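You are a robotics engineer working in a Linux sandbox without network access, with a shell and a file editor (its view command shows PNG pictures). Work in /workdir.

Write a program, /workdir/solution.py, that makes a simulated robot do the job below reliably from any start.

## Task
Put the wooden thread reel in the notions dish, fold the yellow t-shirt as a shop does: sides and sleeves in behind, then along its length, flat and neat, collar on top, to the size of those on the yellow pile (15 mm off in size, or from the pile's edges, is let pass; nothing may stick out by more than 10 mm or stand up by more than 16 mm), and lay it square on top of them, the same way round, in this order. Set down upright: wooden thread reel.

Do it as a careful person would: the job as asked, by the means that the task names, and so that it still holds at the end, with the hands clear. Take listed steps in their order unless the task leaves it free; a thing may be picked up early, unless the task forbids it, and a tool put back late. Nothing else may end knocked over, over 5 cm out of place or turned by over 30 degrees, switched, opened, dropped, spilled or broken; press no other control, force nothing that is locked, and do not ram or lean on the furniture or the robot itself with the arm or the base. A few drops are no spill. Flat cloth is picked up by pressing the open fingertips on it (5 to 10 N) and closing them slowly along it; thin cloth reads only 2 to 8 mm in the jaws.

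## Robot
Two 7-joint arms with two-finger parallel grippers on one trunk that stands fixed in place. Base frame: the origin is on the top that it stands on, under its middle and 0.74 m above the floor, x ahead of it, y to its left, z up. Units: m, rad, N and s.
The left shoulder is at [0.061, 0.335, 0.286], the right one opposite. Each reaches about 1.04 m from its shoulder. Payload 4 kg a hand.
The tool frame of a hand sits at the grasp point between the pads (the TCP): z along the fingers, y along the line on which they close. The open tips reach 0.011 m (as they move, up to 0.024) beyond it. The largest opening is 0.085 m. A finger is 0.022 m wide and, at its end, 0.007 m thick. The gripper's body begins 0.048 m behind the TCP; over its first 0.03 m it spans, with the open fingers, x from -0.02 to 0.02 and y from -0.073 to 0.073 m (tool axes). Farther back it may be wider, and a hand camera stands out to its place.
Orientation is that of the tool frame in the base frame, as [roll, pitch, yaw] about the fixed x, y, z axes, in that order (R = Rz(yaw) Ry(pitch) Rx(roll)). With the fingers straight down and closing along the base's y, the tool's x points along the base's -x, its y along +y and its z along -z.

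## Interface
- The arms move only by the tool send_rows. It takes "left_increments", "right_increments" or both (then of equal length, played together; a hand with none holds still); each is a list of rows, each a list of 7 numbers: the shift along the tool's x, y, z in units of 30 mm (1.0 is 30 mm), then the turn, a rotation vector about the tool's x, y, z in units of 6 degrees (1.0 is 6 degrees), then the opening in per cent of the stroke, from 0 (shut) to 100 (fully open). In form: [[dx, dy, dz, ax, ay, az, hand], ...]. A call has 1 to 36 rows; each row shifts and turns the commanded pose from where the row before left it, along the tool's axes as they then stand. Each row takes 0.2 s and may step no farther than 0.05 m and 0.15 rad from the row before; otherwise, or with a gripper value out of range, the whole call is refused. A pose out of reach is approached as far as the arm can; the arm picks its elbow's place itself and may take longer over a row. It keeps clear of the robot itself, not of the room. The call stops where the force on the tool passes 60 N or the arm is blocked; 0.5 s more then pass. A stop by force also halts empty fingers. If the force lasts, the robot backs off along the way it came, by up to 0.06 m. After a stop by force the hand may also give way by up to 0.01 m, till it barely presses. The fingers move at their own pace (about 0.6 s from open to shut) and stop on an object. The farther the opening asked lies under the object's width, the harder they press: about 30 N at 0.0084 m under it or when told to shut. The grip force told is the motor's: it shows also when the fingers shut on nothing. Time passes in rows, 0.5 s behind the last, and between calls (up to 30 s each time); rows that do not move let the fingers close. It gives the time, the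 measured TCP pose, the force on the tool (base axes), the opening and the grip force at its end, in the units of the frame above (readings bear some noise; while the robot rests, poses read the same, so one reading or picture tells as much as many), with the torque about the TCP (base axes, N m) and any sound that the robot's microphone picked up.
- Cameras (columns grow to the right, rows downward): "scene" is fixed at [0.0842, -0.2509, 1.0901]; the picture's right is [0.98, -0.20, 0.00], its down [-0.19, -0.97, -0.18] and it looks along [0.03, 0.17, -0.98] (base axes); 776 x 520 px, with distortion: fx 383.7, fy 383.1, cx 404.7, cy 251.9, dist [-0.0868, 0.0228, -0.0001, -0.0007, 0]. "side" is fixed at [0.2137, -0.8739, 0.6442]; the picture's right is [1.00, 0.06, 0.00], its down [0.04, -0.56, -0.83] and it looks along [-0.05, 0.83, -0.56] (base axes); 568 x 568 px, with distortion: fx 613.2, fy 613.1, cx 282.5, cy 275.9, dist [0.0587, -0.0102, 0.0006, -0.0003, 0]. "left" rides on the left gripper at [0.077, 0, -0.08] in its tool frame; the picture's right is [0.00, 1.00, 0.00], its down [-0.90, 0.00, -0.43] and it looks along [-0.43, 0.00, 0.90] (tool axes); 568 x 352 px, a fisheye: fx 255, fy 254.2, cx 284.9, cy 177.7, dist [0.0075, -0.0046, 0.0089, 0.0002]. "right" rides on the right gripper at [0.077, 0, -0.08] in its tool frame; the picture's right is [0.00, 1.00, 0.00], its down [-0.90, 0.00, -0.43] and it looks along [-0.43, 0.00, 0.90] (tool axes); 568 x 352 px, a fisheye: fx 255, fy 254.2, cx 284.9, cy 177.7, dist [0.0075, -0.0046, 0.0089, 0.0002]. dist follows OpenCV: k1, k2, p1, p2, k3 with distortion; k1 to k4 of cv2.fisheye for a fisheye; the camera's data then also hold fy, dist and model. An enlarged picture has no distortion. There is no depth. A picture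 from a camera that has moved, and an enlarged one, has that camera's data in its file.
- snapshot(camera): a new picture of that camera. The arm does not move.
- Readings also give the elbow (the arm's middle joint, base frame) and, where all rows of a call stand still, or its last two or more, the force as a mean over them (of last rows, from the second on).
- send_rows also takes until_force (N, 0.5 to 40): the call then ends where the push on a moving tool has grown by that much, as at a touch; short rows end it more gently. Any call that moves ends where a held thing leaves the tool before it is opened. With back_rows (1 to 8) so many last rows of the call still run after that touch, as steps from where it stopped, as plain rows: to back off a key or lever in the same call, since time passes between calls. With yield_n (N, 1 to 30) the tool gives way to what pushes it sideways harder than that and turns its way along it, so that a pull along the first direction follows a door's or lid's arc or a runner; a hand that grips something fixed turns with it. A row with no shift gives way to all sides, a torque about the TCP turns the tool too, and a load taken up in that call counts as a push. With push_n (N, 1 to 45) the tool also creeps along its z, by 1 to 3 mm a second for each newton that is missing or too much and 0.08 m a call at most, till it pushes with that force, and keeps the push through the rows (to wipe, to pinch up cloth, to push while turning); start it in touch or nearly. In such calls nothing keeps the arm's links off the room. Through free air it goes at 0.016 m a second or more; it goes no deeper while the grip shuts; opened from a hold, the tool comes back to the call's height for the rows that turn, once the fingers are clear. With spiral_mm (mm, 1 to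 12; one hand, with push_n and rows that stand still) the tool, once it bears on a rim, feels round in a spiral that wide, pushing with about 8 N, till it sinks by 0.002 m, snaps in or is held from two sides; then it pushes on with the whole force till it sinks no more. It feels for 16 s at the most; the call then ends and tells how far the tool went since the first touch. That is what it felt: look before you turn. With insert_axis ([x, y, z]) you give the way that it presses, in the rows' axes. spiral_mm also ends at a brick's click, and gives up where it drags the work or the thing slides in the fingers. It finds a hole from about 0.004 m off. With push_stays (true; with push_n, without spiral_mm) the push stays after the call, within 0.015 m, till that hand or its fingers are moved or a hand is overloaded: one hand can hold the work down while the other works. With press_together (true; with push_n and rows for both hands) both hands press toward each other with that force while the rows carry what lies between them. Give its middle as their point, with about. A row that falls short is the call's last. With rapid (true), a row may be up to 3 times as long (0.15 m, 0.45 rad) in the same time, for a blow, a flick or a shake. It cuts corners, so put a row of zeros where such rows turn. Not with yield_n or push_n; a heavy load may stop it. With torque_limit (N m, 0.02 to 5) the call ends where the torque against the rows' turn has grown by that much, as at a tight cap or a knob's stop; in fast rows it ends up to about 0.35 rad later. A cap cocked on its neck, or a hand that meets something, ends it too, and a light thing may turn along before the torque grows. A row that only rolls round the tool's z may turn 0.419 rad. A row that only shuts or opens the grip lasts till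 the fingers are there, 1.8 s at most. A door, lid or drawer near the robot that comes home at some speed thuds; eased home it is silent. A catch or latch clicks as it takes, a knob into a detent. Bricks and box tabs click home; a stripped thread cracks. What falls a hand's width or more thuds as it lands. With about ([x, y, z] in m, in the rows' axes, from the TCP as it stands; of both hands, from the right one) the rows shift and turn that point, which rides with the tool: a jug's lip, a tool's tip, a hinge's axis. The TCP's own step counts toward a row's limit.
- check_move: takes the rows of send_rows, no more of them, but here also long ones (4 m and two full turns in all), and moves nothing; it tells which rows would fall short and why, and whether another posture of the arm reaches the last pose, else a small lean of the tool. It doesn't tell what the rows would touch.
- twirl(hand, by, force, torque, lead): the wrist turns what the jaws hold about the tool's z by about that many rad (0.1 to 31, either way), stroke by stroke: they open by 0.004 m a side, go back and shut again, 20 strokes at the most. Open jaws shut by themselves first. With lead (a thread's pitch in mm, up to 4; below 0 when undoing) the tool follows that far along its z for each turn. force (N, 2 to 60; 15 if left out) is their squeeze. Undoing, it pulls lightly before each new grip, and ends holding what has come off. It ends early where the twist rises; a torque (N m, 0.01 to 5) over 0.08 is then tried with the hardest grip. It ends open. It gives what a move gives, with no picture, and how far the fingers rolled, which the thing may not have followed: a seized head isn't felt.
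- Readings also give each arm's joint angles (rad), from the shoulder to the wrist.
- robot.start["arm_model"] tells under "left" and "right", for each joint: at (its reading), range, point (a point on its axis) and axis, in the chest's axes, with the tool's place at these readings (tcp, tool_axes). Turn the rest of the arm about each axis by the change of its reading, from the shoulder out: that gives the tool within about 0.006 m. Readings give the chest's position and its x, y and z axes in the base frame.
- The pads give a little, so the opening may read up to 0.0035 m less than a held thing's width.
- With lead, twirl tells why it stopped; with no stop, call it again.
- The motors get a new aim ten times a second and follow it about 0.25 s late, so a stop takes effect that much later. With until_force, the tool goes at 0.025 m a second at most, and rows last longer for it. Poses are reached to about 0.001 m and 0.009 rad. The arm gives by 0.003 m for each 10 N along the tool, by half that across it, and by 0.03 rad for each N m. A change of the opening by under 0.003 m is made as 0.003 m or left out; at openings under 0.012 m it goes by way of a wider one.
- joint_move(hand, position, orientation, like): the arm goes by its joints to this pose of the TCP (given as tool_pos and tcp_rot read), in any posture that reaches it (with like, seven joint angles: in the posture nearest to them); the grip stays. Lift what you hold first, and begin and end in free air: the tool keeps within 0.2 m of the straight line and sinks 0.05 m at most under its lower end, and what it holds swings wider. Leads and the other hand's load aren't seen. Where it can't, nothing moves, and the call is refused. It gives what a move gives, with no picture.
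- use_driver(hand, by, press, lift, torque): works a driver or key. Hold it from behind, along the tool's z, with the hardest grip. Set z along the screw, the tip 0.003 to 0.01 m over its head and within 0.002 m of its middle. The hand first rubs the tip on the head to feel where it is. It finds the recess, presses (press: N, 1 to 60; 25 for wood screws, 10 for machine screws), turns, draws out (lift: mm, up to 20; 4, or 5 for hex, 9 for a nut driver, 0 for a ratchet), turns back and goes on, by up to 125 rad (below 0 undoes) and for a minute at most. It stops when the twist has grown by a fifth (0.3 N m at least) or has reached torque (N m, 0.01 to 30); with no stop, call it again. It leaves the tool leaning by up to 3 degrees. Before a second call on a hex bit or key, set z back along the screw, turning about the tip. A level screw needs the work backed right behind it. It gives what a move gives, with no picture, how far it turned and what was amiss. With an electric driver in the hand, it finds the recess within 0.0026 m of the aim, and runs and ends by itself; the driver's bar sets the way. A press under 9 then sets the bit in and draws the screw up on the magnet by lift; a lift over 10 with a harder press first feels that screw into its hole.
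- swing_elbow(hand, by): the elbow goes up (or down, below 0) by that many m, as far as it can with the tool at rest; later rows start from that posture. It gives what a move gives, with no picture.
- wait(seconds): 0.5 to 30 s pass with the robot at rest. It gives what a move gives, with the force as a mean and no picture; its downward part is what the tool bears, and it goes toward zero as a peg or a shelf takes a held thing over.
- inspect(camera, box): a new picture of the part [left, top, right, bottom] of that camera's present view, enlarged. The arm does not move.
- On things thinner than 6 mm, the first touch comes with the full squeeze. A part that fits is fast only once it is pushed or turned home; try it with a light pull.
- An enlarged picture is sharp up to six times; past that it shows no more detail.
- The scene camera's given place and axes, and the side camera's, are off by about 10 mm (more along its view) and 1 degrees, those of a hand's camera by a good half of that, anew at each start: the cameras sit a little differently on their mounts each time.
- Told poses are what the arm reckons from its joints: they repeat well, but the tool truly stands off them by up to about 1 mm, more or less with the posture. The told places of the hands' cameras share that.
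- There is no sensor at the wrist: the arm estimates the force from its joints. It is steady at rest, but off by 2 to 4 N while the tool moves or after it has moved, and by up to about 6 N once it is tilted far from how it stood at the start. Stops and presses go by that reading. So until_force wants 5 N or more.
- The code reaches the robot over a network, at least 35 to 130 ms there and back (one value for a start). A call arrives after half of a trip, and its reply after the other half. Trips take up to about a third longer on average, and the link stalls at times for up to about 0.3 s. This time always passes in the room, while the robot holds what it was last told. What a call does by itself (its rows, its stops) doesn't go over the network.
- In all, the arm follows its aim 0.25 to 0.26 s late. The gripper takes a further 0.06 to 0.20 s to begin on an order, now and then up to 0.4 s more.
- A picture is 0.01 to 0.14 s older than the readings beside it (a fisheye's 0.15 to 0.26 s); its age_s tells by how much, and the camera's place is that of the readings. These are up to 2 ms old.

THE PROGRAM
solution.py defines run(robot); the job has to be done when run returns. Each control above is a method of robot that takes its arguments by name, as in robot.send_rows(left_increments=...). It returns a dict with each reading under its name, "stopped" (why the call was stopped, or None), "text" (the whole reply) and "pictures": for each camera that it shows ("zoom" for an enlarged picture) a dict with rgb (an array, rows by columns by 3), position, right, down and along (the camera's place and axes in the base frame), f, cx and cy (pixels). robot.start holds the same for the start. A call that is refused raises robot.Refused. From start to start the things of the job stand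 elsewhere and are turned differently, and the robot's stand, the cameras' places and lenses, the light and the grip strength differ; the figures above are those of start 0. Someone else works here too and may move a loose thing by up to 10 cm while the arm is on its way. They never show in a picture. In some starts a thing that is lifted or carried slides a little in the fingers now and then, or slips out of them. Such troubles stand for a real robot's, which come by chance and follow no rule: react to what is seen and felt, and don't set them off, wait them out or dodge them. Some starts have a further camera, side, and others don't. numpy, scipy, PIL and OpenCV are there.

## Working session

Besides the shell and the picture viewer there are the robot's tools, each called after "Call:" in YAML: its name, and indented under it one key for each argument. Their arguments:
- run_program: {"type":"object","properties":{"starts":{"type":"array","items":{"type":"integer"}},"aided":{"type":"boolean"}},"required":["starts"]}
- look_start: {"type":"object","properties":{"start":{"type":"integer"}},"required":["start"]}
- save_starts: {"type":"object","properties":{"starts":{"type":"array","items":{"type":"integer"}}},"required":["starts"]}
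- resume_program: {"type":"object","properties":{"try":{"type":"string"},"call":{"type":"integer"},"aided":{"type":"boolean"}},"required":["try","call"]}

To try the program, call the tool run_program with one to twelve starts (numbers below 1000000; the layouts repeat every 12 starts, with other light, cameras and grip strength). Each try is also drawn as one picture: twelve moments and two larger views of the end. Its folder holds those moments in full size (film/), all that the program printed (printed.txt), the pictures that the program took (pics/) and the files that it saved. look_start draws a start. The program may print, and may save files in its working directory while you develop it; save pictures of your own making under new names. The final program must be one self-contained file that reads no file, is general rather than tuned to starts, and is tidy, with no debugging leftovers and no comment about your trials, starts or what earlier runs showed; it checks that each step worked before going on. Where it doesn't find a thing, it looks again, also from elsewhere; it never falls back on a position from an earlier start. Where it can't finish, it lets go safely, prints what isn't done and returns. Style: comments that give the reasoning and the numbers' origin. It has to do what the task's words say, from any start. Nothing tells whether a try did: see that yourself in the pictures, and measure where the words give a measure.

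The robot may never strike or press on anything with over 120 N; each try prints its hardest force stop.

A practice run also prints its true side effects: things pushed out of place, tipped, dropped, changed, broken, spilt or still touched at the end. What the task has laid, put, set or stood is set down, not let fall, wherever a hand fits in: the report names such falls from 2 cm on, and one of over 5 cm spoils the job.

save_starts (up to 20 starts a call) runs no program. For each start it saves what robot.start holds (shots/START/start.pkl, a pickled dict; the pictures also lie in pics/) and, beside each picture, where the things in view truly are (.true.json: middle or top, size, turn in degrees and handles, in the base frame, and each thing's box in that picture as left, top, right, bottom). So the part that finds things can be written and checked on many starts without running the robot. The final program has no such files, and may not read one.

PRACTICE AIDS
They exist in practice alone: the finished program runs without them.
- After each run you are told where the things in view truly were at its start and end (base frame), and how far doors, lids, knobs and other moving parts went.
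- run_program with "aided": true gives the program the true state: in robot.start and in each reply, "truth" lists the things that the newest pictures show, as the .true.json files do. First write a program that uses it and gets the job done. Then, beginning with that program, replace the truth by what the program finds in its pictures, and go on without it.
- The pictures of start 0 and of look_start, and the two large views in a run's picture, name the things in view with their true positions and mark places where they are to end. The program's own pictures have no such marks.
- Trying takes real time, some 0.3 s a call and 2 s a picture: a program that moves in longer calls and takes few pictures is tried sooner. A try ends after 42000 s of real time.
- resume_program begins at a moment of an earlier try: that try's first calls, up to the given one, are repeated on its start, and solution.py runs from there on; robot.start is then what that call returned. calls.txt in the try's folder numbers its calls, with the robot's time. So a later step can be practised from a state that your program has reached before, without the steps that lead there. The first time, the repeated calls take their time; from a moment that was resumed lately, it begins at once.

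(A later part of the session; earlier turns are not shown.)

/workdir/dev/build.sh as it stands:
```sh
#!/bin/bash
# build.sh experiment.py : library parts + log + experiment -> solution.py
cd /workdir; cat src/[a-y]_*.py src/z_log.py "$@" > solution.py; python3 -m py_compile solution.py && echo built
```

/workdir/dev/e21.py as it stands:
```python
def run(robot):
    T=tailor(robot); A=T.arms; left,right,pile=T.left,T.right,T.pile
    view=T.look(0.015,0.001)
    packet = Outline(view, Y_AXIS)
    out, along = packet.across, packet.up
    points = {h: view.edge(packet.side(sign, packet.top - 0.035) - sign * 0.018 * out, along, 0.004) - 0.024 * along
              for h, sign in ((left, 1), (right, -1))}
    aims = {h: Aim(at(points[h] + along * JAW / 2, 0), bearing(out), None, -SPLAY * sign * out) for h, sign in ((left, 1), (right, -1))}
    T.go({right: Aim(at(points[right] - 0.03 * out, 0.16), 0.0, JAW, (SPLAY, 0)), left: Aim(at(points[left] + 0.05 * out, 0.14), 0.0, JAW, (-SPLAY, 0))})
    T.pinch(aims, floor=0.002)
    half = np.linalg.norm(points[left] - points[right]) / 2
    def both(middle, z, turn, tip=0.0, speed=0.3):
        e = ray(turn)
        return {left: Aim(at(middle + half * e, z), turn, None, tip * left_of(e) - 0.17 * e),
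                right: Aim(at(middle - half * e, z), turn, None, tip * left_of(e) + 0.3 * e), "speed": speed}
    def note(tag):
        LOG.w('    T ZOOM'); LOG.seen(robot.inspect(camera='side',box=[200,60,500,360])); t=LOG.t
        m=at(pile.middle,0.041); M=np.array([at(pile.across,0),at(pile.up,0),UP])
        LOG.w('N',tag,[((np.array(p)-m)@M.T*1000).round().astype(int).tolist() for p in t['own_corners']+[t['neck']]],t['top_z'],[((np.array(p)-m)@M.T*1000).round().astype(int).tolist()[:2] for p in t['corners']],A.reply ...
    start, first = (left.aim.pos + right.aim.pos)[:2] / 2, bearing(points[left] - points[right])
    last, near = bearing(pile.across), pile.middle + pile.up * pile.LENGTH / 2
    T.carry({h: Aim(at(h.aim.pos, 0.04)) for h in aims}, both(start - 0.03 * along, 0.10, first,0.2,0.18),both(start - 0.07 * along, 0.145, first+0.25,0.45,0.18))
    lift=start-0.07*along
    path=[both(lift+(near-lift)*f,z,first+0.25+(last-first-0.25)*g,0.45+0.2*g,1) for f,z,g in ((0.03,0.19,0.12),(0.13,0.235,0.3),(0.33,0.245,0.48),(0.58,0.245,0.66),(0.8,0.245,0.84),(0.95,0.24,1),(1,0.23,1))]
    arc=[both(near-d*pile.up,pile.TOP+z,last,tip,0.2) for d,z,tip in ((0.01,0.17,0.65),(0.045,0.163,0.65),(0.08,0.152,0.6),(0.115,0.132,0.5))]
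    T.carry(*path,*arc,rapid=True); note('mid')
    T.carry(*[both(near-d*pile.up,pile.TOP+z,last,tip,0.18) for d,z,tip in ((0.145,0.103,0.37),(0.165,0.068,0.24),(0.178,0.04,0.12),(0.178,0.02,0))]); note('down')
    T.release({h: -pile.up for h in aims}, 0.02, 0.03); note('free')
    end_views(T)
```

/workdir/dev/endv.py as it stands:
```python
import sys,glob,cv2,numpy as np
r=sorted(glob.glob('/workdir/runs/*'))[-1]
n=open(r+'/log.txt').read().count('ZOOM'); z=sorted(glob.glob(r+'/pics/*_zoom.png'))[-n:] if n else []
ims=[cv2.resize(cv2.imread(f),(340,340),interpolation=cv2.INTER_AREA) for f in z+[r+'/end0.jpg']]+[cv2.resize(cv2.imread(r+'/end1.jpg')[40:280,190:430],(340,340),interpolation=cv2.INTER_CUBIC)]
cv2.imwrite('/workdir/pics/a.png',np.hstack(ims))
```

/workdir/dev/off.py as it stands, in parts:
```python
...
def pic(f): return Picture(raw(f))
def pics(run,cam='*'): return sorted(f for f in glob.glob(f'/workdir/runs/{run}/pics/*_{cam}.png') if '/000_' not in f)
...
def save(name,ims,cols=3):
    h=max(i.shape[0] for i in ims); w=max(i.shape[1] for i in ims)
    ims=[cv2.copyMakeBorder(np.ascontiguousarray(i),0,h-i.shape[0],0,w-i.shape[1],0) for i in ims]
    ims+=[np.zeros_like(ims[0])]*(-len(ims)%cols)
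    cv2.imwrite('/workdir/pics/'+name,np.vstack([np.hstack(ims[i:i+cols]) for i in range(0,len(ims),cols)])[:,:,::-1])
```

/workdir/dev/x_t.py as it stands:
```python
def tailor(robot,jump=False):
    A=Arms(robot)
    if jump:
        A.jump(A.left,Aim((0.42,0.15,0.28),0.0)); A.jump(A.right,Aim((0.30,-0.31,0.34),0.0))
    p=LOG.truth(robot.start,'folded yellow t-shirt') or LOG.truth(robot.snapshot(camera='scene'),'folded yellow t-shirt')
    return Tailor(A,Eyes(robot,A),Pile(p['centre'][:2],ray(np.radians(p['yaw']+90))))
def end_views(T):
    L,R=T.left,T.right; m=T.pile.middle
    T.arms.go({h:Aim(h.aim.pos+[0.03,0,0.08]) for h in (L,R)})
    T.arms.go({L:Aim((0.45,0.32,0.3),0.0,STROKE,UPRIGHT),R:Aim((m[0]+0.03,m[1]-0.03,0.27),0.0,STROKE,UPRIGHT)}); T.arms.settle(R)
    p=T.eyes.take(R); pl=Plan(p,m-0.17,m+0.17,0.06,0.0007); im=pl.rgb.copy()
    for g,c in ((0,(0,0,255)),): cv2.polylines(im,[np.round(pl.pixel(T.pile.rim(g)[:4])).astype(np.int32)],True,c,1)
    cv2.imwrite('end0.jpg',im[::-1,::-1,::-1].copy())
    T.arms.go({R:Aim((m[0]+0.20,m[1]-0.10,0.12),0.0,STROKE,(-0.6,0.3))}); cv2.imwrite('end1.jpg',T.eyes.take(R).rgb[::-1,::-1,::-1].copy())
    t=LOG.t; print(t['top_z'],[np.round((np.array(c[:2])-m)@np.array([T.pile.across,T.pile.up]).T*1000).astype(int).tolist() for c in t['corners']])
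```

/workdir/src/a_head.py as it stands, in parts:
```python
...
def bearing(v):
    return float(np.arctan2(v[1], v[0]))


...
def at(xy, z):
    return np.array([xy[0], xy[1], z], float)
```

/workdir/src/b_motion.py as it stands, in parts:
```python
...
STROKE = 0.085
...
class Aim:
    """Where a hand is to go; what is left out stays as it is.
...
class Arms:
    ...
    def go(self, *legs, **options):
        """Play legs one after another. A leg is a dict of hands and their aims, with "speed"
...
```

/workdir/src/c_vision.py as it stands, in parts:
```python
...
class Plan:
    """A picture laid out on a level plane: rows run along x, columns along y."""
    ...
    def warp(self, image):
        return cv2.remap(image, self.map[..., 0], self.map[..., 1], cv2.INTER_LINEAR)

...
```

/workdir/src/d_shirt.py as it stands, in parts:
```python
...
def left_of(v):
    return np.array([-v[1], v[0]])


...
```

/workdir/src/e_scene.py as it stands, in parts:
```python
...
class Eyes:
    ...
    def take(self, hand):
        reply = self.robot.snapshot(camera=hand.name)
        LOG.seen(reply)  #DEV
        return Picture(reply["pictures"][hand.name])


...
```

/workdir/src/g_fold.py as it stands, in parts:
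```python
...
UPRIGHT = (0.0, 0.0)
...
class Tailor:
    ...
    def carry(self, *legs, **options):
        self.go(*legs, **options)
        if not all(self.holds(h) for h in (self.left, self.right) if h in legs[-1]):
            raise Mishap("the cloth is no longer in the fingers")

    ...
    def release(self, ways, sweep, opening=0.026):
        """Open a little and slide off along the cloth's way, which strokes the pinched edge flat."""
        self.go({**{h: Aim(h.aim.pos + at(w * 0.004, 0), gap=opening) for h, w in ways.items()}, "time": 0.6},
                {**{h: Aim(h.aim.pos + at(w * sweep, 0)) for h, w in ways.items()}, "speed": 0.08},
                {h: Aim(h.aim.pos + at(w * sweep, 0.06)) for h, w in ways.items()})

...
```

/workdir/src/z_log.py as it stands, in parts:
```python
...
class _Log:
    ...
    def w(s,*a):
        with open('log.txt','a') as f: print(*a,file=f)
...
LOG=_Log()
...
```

Call:
resume_program:
  try: "022_start2"
  call: 55
  aided: true

```text
start 2: the program ran to its end; ended at 193 s after 18 calls; force stops 0; side effects: none; picture: runs/025_start2/film.png
truly, at the start (base frame, m): wooden thread reel middle [0.176, 0.341, 0.025], turned 52.0 degrees; notions dish top [0.313, 0.347, 0.004], turned 57.0 degrees; yellow t-shirt middle [0.192, -0.18, 0.029], its own corners (two of the hem, then the upper outer ends) [[0.248, -0.148, 0.002], [0.237, -0.214, 0.002], [0.212, -0.264, 0.004], [0.165, -0.157, 0.001]], the middle of its top edge [0.194, -0.242, 0.027], 21% lying open; folded yellow t-shirt middle [0.218, 0.117, 0.03], turned 105.0 degrees; folded yellow t-shirt middle [0.222, 0.121, 0.01], turned 102.0 degrees
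truly, at the end (base frame, m): wooden thread reel middle [0.176, 0.341, 0.025], turned 52.0 degrees; notions dish top [0.313, 0.347, 0.004], turned 57.0 degrees; yellow t-shirt middle [0.231, 0.127, 0.054], its own corners (two of the hem, then the upper outer ends) [[0.174, 0.056, 0.045], [0.137, 0.188, 0.046], [0.186, 0.115, 0.046], [0.178, 0.124, 0.048]], the middle of its top edge [0.125, 0.098, 0.042], 32% lying open; folded yellow t-shirt middle [0.218, 0.117, 0.03], turned 105.0 degrees; folded yellow t-shirt middle [0.222, 0.121, 0.01], turned 102.0 degrees; notions dish middle [0.313, 0.347, 0.014], turned 57.0 degrees; red bobbins drawer middle [0.195, 0.6, 0.354], slid to 0.0 (shut 0.0, open 0.129); red thread drawer middle [0.195, 0.6, 0.262], slid to 0.0 (shut 0.0, open 0.129); red beads drawer middle [0.195, 0.6, 0.17], slid to 0.0 (shut 0.0, open 0.129)
truly, parts that move: red beads drawer slides from 0 (shut) to 129 (open) mm: 0 at the start, 0 to 0 on the way, 0 at the end; red thread drawer slides from 0 (shut) to 129 (open) mm: 0 at the start, 0 to 0 on the way, 0 at the end; red buttons drawer slides from 0 (shut) to 129 (open) mm: 0 at the start, 0 to 0 on the way, 0 at the end; red bobbins drawer slides from 0 (shut) to 129 (open) mm: 0 at the start, 0 to 0 on the way, 0 at the end
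0.081 [[117, 63], [-81, 86], [-79, -94], [86, -97]]
```

```bash
cd /workdir; r=runs/$(ls runs | tail -1); grep '^N\|^\[\|>>' $r/log.txt | cut -c1-230; python3 dev/endv.py; ls runs/022_start1/pics | head -8
```

```text
[165.2 r1] go 2 rows {} arrived=True 
[168.8 r4] go 8 rows {} arrived=True 
[170.8 r12] go 7 rows {} arrived=True 
[172.5 r33] go 6 rows {} arrived=True 
[176.3 r68] go 6 rows {} arrived=True 
[180.2 r104] go 12 rows {'rapid': True} arrived=True 
N mid [[-47, 59, 5], [85, 71, 4], [6, 29, 5], [13, 41, 10], [3, 106, -8]] 0.188 [[111, 72], [-81, 93], [-84, -15], [84, -25]] [0.1462, 0.272, 0.694]
[182.1 r130] go 6 rows {} arrived=True 
N down [[-48, 58, 5], [90, 60, 6], [6, 30, 5], [17, 36, 7], [6, 98, 1]] 0.08 [[116, 62], [-81, 89], [-83, -78], [84, -91]] [0.1649, 0.2369, 0.683]
[184.0 r147] go 6 rows {} arrived=True 
N free [[-48, 58, 4], [90, 60, 5], [6, 31, 5], [17, 37, 7], [6, 95, 1]] 0.081 [[117, 63], [-81, 86], [-79, -94], [86, -97]] [0.0961, 0.284, 0.7027]
[185.1 r149] go 2 rows {} arrived=True 
[188.7 r152] go 15 rows {} arrived=True 
[191.3 r154] jump 
[193.2 r156] go 6 rows {} arrived=True 
000_left.json
000_left.png
000_right.json
000_right.png
000_scene.json
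000_scene.png
000_side.json
000_side.png
```

View /workdir/pics/a.png

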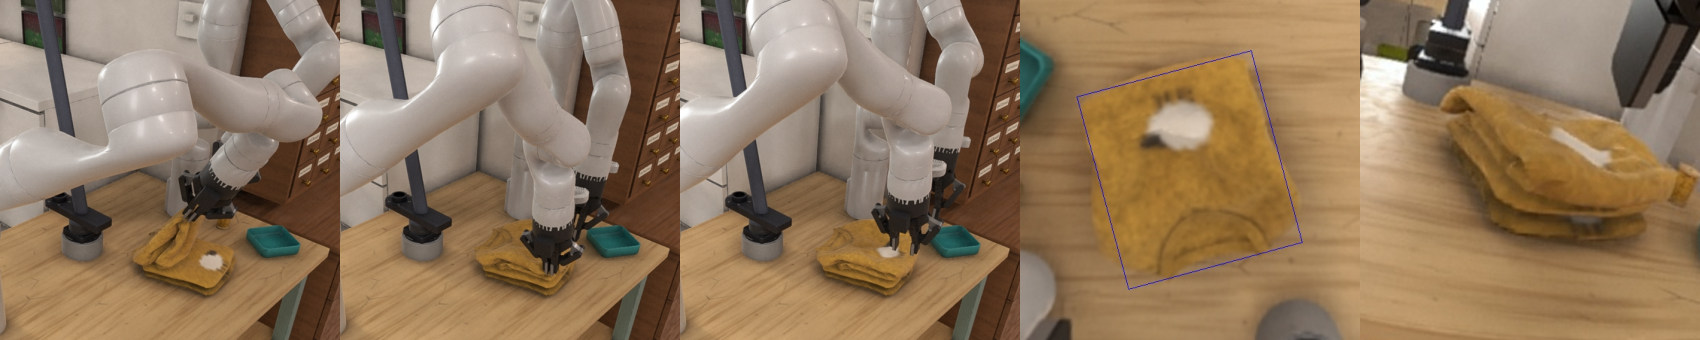

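```bash
cd /workdir; python3 - <<'E'
s=open('dev/e21.py').read()
a=s.index("    T.carry({h: Aim(at(h.aim.pos, 0.04))"); b=s.index("    T.release(")
s=s[:a]+'''    knee=start+along*((near-start)@left_of(pile.up))/(along@left_of(pile.up))
    def curve(t): return (1-t)**2*start+2*t*(1-t)*knee+t*t*near
    T.carry({h: Aim(at(h.aim.pos, 0.04)) for h in aims}, both(start, 0.10, first,0.2,0.18))
    path=[both(curve(t),z,first+(last-first)*g,tip,0.2) for t,z,g,tip in ((0.2,0.125,0.15,0.3),(0.4,0.14,0.38,0.4),(0.6,0.155,0.65,0.5),(0.8,0.175,0.92,0.6),(0.92,0.2,1,0.65),(1.02,0.236,1,0.65))]
    arc=[both(near-d*pile.up,pile.TOP+z,last,tip,0.22) for d,z,tip in ((0.01,0.17,0.65),(0.045,0.163,0.65),(0.08,0.152,0.6),(0.115,0.132,0.5))]
    T.carry(*path[:4]); note('drag')
    T.carry(*path[4:],*arc); note('mid')
    T.carry(*[both(near-d*pile.up,pile.TOP+z,last,tip,0.18) for d,z,tip in ((0.145,0.103,0.37),(0.165,0.068,0.24),(0.178,0.04,0.12),(0.178,0.02,0))])
'''+s[b:]
open('dev/e22.py','w').write(s)
E
dev/build.sh dev/x_t.py dev/e22.py
```

```text
built
```

Call:
resume_program:
  try: "022_start2"
  call: 55
  aided: true

```text
start 2: the program ran to its end; ended at 197 s after 19 calls; force stops 0; side effects: none; picture: runs/026_start2/film.png
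truly, at the start (base frame, m): wooden thread reel middle [0.176, 0.341, 0.025], turned 52.0 degrees; notions dish top [0.313, 0.347, 0.004], turned 57.0 degrees; yellow t-shirt middle [0.192, -0.18, 0.029], its own corners (two of the hem, then the upper outer ends) [[0.248, -0.148, 0.002], [0.237, -0.214, 0.002], [0.212, -0.264, 0.004], [0.165, -0.157, 0.001]], the middle of its top edge [0.194, -0.242, 0.027], 21% lying open; folded yellow t-shirt middle [0.218, 0.117, 0.03], turned 105.0 degrees; folded yellow t-shirt middle [0.222, 0.121, 0.01], turned 102.0 degrees
truly, at the end (base frame, m): wooden thread reel middle [0.176, 0.341, 0.025], turned 52.0 degrees; notions dish top [0.313, 0.347, 0.004], turned 57.0 degrees; yellow t-shirt middle [0.23, 0.123, 0.054], its own corners (two of the hem, then the upper outer ends) [[0.176, 0.047, 0.045], [0.149, 0.147, 0.048], [0.2, 0.096, 0.046], [0.171, 0.129, 0.055]], the middle of its top edge [0.122, 0.097, 0.042], 32% lying open; folded yellow t-shirt middle [0.218, 0.117, 0.03], turned 105.0 degrees; folded yellow t-shirt middle [0.222, 0.121, 0.01], turned 102.0 degrees; notions dish middle [0.313, 0.347, 0.014], turned 57.0 degrees; red bobbins drawer middle [0.195, 0.6, 0.354], slid to 0.0 (shut 0.0, open 0.129); red thread drawer middle [0.195, 0.6, 0.262], slid to 0.0 (shut 0.0, open 0.129); red beads drawer middle [0.195, 0.6, 0.17], slid to 0.0 (shut 0.0, open 0.129)
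truly, parts that move: red beads drawer slides from 0 (shut) to 129 (open) mm: 0 at the start, 0 to 0 on the way, 0 at the end; red thread drawer slides from 0 (shut) to 129 (open) mm: 0 at the start, 0 to 0 on the way, 0 at the end; red buttons drawer slides from 0 (shut) to 129 (open) mm: 0 at the start, 0 to 0 on the way, 0 at the end; red bobbins drawer slides from 0 (shut) to 129 (open) mm: 0 at the start, 0 to 0 on the way, 0 at the end
0.079 [[99, 82], [-89, 83], [-75, -91], [83, -97]]
```

```bash
cd /workdir; r=runs/$(ls runs | tail -1); grep '^N\|^\[\|>>' $r/log.txt | cut -c1-230 | sed -n 5,13p; python3 dev/endv.py
```

```text
[175.1 r65] go 3 rows {} arrived=True 
[179.4 r121] go 18 rows {} arrived=True 
N drag [[-66, 1, 5], [-16, -24, 4], [-44, 39, 24], [26, 12, 28], [-42, -24, 1]] 0.188 [[85, 39], [-82, 76], [-113, 18], [40, -51]] [0.1512, 0.254, 0.69]
[182.8 r166] go 10 rows {} arrived=True 
N mid [[-56, 64, 4], [45, 63, 4], [-16, 23, 7], [20, 48, 16], [2, 105, -9]] 0.188 [[86, 95], [-82, 93], [-84, -15], [88, -15]] [0.1449, 0.2699, 0.694]
[184.7 r197] go 6 rows {} arrived=True 
[186.6 r215] go 6 rows {} arrived=True 
N free [[-57, 59, 4], [47, 59, 7], [-16, 23, 5], [24, 42, 14], [6, 98, 1]] 0.079 [[99, 82], [-89, 83], [-75, -91], [83, -97]] [0.096, 0.2851, 0.7031]
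[187.8 r217] go 2 rows {} arrived=True 
```

View /workdir/pics/a.png

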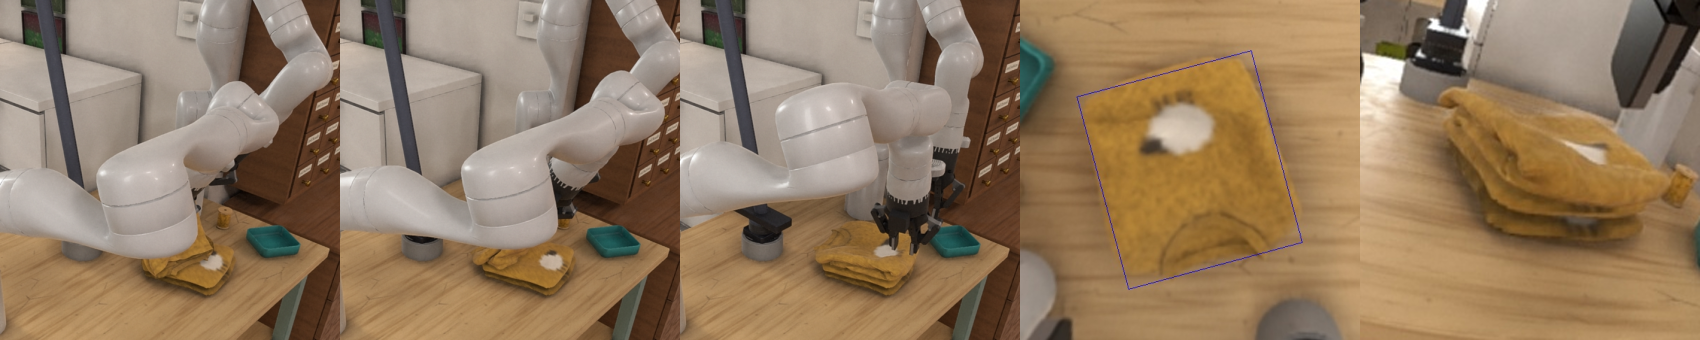

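```bash
cd /workdir; python3 - <<'E'
s=open('dev/e22.py').read()
a=s.index("    T.carry(*path[:4])")
s=s[:a]+'''    down=[both(near-d*pile.up,pile.TOP+z,last,tip,0.18) for d,z,tip in ((0.145,0.103,0.7),(0.167,0.068,0.75),(0.18,0.04,0.8),(0.182,0.02,0.8))]
    arc=[both(near-d*pile.up,pile.TOP+z,last,0.65,0.22) for d,z in ((0.01,0.17),(0.045,0.163),(0.08,0.152),(0.115,0.132))]
    T.carry(*path,*arc,*down); note('down')
    T.go({**{h:Aim(h.aim.pos-at(pile.up*0.003,0),gap=0.022) for h in aims},'time':0.6},{**{h:Aim(h.aim.pos+at(-pile.up*0.035,0.012)) for h in aims},'speed':0.06},{h:Aim(h.aim.pos+at(-pile.up*0.06,0.08)) for h in aims}); note('free')
    def own(u,v): return pile.middle+u*pile.across+v*pile.up
    def pair(u,v,z,**k): return {left:Aim(at(own(u+0.045,v),z),bearing(-pile.up),0.016,-0.3*pile.across),right:Aim(at(own(u-0.045,v),z),bearing(-pile.up),0.016,0.3*pile.across),**k}
    T.go({left:Aim((0.45,0.30,0.25),0.0,STROKE,UPRIGHT),right:Aim(at(own(-0.05,-0.08),0.12),bearing(-pile.up),0.03,UPRIGHT)})
    for v in (-0.082,-0.06):
        for u in (-0.058,0,0.058):
            T.go({right:Aim(at(own(u,v),0.085))},{right:Aim(at(own(u,v),0.046)),'speed':0.1},{right:Aim(at(own(u,v),0.044))},{right:Aim(at(own(u,v),0.085))})
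            T.eyes.take(right); LOG.w('N pat',u,v,LOG.t['top_z'])
    note('patted')
    end_views(T)
'''
s=s.replace("both(start, 0.10, first,0.2,0.18))","both(start, 0.10, first,0.2,0.18))")
open('dev/e23.py','w').write(s)
E
dev/build.sh dev/x_t.py dev/e23.py
```

```text
built
```

Call:
resume_program:
  try: "022_start2"
  call: 55
  aided: true

```text
start 2: the program ran to its end; ended at 209 s after 30 calls; force stops 0; side effects: none; picture: runs/027_start2/film.png
truly, at the start (base frame, m): wooden thread reel middle [0.176, 0.341, 0.025], turned 52.0 degrees; notions dish top [0.313, 0.347, 0.004], turned 57.0 degrees; yellow t-shirt middle [0.192, -0.18, 0.029], its own corners (two of the hem, then the upper outer ends) [[0.248, -0.148, 0.002], [0.237, -0.214, 0.002], [0.212, -0.264, 0.004], [0.165, -0.157, 0.001]], the middle of its top edge [0.194, -0.242, 0.027], 21% lying open; folded yellow t-shirt middle [0.218, 0.117, 0.03], turned 105.0 degrees; folded yellow t-shirt middle [0.222, 0.121, 0.01], turned 102.0 degrees
truly, at the end (base frame, m): wooden thread reel middle [0.176, 0.341, 0.025], turned 52.0 degrees; notions dish top [0.313, 0.347, 0.004], turned 57.0 degrees; yellow t-shirt middle [0.235, 0.128, 0.052], its own corners (two of the hem, then the upper outer ends) [[0.174, 0.062, 0.045], [0.151, 0.153, 0.05], [0.198, 0.104, 0.047], [0.179, 0.141, 0.058]], the middle of its top edge [0.129, 0.102, 0.042], 31% lying open; folded yellow t-shirt middle [0.218, 0.117, 0.03], turned 105.0 degrees; folded yellow t-shirt middle [0.222, 0.121, 0.01], turned 102.0 degrees; notions dish middle [0.313, 0.347, 0.014], turned 57.0 degrees; red bobbins drawer middle [0.195, 0.6, 0.354], slid to 0.0 (shut 0.0, open 0.129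); red thread drawer middle [0.195, 0.6, 0.262], slid to 0.0 (shut 0.0, open 0.129); red beads drawer middle [0.195, 0.6, 0.17], slid to 0.0 (shut 0.0, open 0.129); red buttons drawer middle [0.195, 0.6, 0.078], slid to 0.0 (shut 0.0, open 0.129)
truly, parts that move: red buttons drawer slides from 0 (shut) to 129 (open) mm: 0 at the start, 0 to 0 on the way, 0 at the end; red beads drawer slides from 0 (shut) to 129 (open) mm: 0 at the start, 0 to 0 on the way, 0 at the end; red thread drawer slides from 0 (shut) to 129 (open) mm: 0 at the start, 0 to 0 on the way, 0 at the end; red bobbins drawer slides from 0 (shut) to 129 (open) mm: 0 at the start, 0 to 0 on the way, 0 at the end
0.073 [[93, 78], [-87, 79], [-76, -99], [88, -108]]
```

```bash
cd /workdir; r=runs/$(ls runs | tail -1); grep '^N\|>>' $r/log.txt | cut -c1-230; python3 dev/endv.py
```

```text
N down [[-41, 59, 4], [51, 56, 10], [-7, 24, 6], [33, 31, 18], [5, 100, 1]] 0.078 [[90, 86], [-88, 84], [-82, -81], [90, -81]] [0.3612, 0.225, 0.56]
N free [[-41, 59, 4], [51, 56, 10], [-7, 24, 6], [33, 31, 17], [5, 100, 1]] 0.08 [[90, 86], [-88, 84], [-77, -88], [85, -92]] [0.3429, 0.2439, 0.585]
N pat -0.058 -0.082 0.08
N pat 0 -0.082 0.079
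N pat 0.058 -0.082 0.076
N pat -0.058 -0.06 0.073
N pat 0 -0.06 0.073
N pat 0.058 -0.06 0.073
N patted [[-42, 57, 4], [52, 55, 9], [-7, 23, 6], [33, 31, 17], [9, 90, 1]] 0.073 [[93, 78], [-87, 79], [-76, -99], [88, -108]] [0.1561, 0.311, 0.6947]
```

View /workdir/pics/a.png

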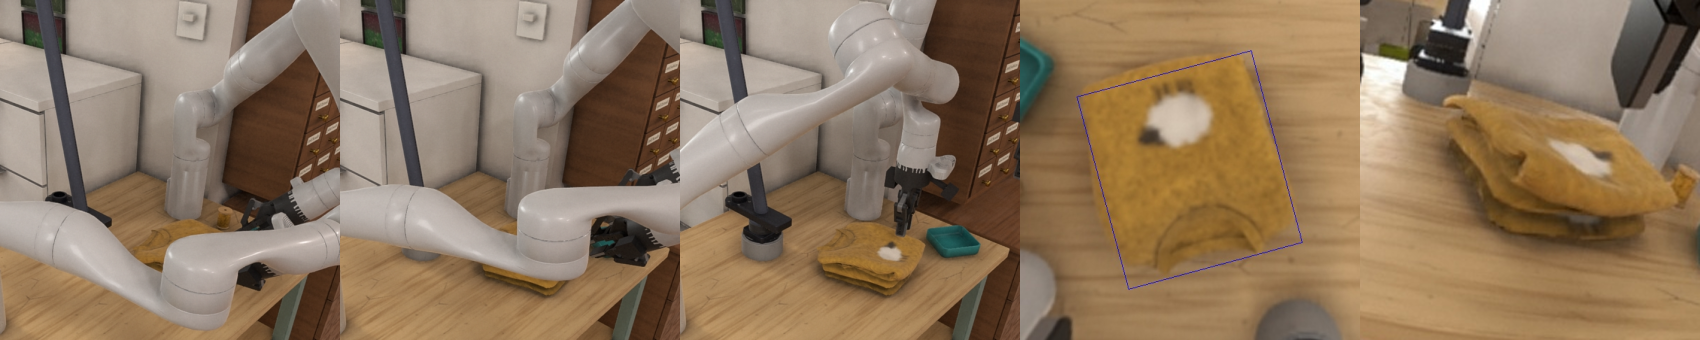

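```bash
cd /workdir; python3 - <<'E'
s=open('dev/e23.py').read()
s=s.replace("((0.145,0.103,0.7),(0.167,0.068,0.75),(0.18,0.04,0.8),(0.182,0.02,0.8))","((0.142,0.103,0.7),(0.162,0.068,0.75),(0.173,0.04,0.8),(0.174,0.02,0.8))")
a=s.index("    for v in (-0.082,-0.06):")
s=s[:a]+'''    def stereo(tag):
        for u,v in ((-0.06,0.04),(0.06,0.04),(0.06,-0.03),(-0.06,-0.03)):
            T.go({right:Aim(at(own(u,v),0.19),bearing(-pile.up),STROKE,UPRIGHT)}); T.eyes.take(right)
        note(tag)
    stereo('laid')
    def pat(u,v,z,g=0.03): return [{right:Aim(at(own(u,v),0.085),gap=g)},{right:Aim(at(own(u,v),z+0.002)),'speed':0.1},{right:Aim(at(own(u,v),z))},{right:Aim(at(own(u,v),0.085))}]
    T.go(*[l for v in (-0.08,-0.06) for u in (-0.06,0.06) for l in pat(u,v,0.044)])
    stereo('pats')
    # ironing from the middle of the fold out to both corners
    for s_ in (1,-1):
        T.go({right:Aim(at(own(0,-0.075),0.085),bearing(-pile.up),0.0)},{right:Aim(at(own(0,-0.075),0.053)),'speed':0.1},{right:Aim(at(own(0.085*s_,-0.075),0.055)),'speed':0.08},{right:Aim(at(own(0.09*s_,-0.075),0.09))})
    stereo('iron')
    T.go(*[l for v in (0.05,0.01,-0.03) for u in (-0.06,0.06) for l in pat(u,v,0.046)])
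    stereo('sides')
'''
open('dev/e24.py','w').write(s)
E
dev/build.sh dev/x_t.py dev/e24.py; cat > dev/height.py <<'E'
exec(open('/workdir/dev/off.py').read())
def heights(pictures,low,high,zs,res=0.001,win=4):
    best=None; costs=[]
    greys=[p.rgb.astype(np.float32).mean(2) for p in pictures]
    for z in zs:
        ims=[]
        for p,g in zip(pictures,greys):
            pl=Plan(p,low,high,z,res); w=np.log(pl.warp(g)+5); w=cv2.GaussianBlur(w,(0,0),1.0)-cv2.GaussianBlur(w,(0,0),4); 
            ims.append(w/np.sqrt(cv2.GaussianBlur(w*w,(0,0),win)+1e-5))
        n=len(ims); s=sum(ims); c=(s*s-sum(i*i for i in ims))/(n*(n-1))
        costs.append(cv2.GaussianBlur(c,(0,0),win))
    costs=np.array(costs); return np.array(zs)[costs.argmax(0)],costs.max(0),pl
if __name__=='__main__':
    run=sorted(glob.glob('/workdir/runs/*'))[-1].split('/')[-1]; f=pics(run,'right'); n=int(sys.argv[1]); f=f[-4*n:]; m=np.array([0.218,0.117]); ims=[]; tops=[]
    for k in range(n):
        P=[pic(x) for x in f[4*k:4*k+4]]; h,c,pl=heights(P,m-0.15,m+0.15,np.arange(-0.008,0.09,0.0015))
        z0=np.median(h[(h<0.012)&(c>0.5)]); h=h-z0
        inner=np.linalg.norm(np.dstack([pl.x,pl.y])-m,axis=2)<0.085
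        print(round(z0,4),np.percentile(h[inner],(10,50,90)).round(3))
        col=cv2.applyColorMap(np.clip((h-0.04)/0.04*255,0,255).astype(np.uint8),cv2.COLORMAP_JET)[:,:,::-1].copy(); col[c<0.25]=0
        ims.append(cv2.resize(col[::-1,::-1],(400,400),interpolation=0)); tops.append(cv2.resize(Plan(P[0],m-0.15,m+0.15,0.06,0.001).rgb[::-1,::-1],(400,400)))
    save('a.png',ims+tops,n)
E
```

```text
built
```

Call:
resume_program:
  try: "022_start2"
  call: 55
  aided: true

```text
start 2: the program ran to its end; ended at 235 s after 52 calls; force stops 0; side effects: none; picture: runs/028_start2/film.png
truly, at the start (base frame, m): wooden thread reel middle [0.176, 0.341, 0.025], turned 52.0 degrees; notions dish top [0.313, 0.347, 0.004], turned 57.0 degrees; yellow t-shirt middle [0.192, -0.18, 0.029], its own corners (two of the hem, then the upper outer ends) [[0.248, -0.148, 0.002], [0.237, -0.214, 0.002], [0.212, -0.264, 0.004], [0.165, -0.157, 0.001]], the middle of its top edge [0.194, -0.242, 0.027], 21% lying open; folded yellow t-shirt middle [0.218, 0.117, 0.03], turned 105.0 degrees; folded yellow t-shirt middle [0.222, 0.121, 0.01], turned 102.0 degrees
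truly, at the end (base frame, m): wooden thread reel middle [0.176, 0.341, 0.025], turned 52.0 degrees; notions dish top [0.313, 0.347, 0.004], turned 57.0 degrees; yellow t-shirt middle [0.25, 0.116, 0.05], its own corners (two of the hem, then the upper outer ends) [[0.195, 0.033, 0.045], [0.16, 0.15, 0.046], [0.209, 0.094, 0.047], [0.194, 0.121, 0.051]], the middle of its top edge [0.145, 0.092, 0.042], 32% lying open; folded yellow t-shirt middle [0.218, 0.117, 0.03], turned 105.0 degrees; folded yellow t-shirt middle [0.222, 0.121, 0.01], turned 102.0 degrees; notions dish middle [0.313, 0.347, 0.014], turned 57.0 degrees; red thread drawer middle [0.195, 0.6, 0.262], slid to 0.0 (shut 0.0, open 0.129); red bobbins drawer middle [0.195, 0.6, 0.354], slid to 0.0 (shut 0.0, open 0.129); red beads drawer middle [0.195, 0.6, 0.17], slid to 0.0 (shut 0.0, open 0.129); red buttons drawer middle [0.195, 0.6, 0.078], slid to 0.0 (shut 0.0, open 0.129)
truly, parts that move: red buttons drawer slides from 0 (shut) to 129 (open) mm: 0 at the start, 0 to 0 on the way, 0 at the end; red beads drawer slides from 0 (shut) to 129 (open) mm: 0 at the start, 0 to 0 on the way, 0 at the end; red thread drawer slides from 0 (shut) to 129 (open) mm: 0 at the start, 0 to 0 on the way, 0 at the end; red bobbins drawer slides from 0 (shut) to 129 (open) mm: 0 at the start, 0 to 0 on the way, 0 at the end
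```

```bash
cd /workdir; r=runs/$(ls runs | tail -1); grep '^N\|>>' $r/log.txt | cut -c1-200; python3 dev/height.py 4
```

```text
N down [[-59, 61, 4], [48, 65, 8], [-14, 25, 5], [24, 43, 14], [4, 104, -3]] 0.081 [[91, 95], [-90, 86], [-83, -75], [89, -75]] [0.3612, 0.223, 0.56]
N free [[-59, 61, 4], [48, 65, 8], [-14, 25, 5], [24, 43, 13], [4, 104, -3]] 0.084 [[91, 95], [-90, 86], [-78, -80], [83, -84]] [0.3379, 0.2439, 0.59]
N laid [[-59, 61, 4], [48, 65, 8], [-14, 25, 5], [24, 43, 13], [4, 104, -3]] 0.084 [[91, 95], [-90, 86], [-78, -80], [83, -84]] [0.1561, 0.311, 0.6947]
N pats [[-61, 60, 4], [48, 65, 8], [-14, 25, 6], [24, 42, 14], [5, 98, 1]] 0.08 [[90, 92], [-91, 83], [-77, -91], [83, -95]] [0.1561, 0.311, 0.6947]
N iron [[-74, 43, 7], [47, 47, 5], [-20, 14, 6], [9, 22, 10], [-7, 75, 1]] 0.074 [[91, 55], [-106, 59], [-93, -113], [72, -119]] [0.1561, 0.311, 0.6947]
N sides [[-75, 44, 4], [47, 47, 5], [-20, 15, 6], [10, 22, 10], [-5, 77, 1]] 0.07 [[87, 62], [-99, 66], [-92, -113], [73, -119]] [0.1561, 0.311, 0.6947]
0.007 [0.052 0.063 0.074]
0.007 [0.051 0.06  0.069]
0.004 [0.043 0.06  0.069]
0.007 [0.043 0.057 0.061]
```

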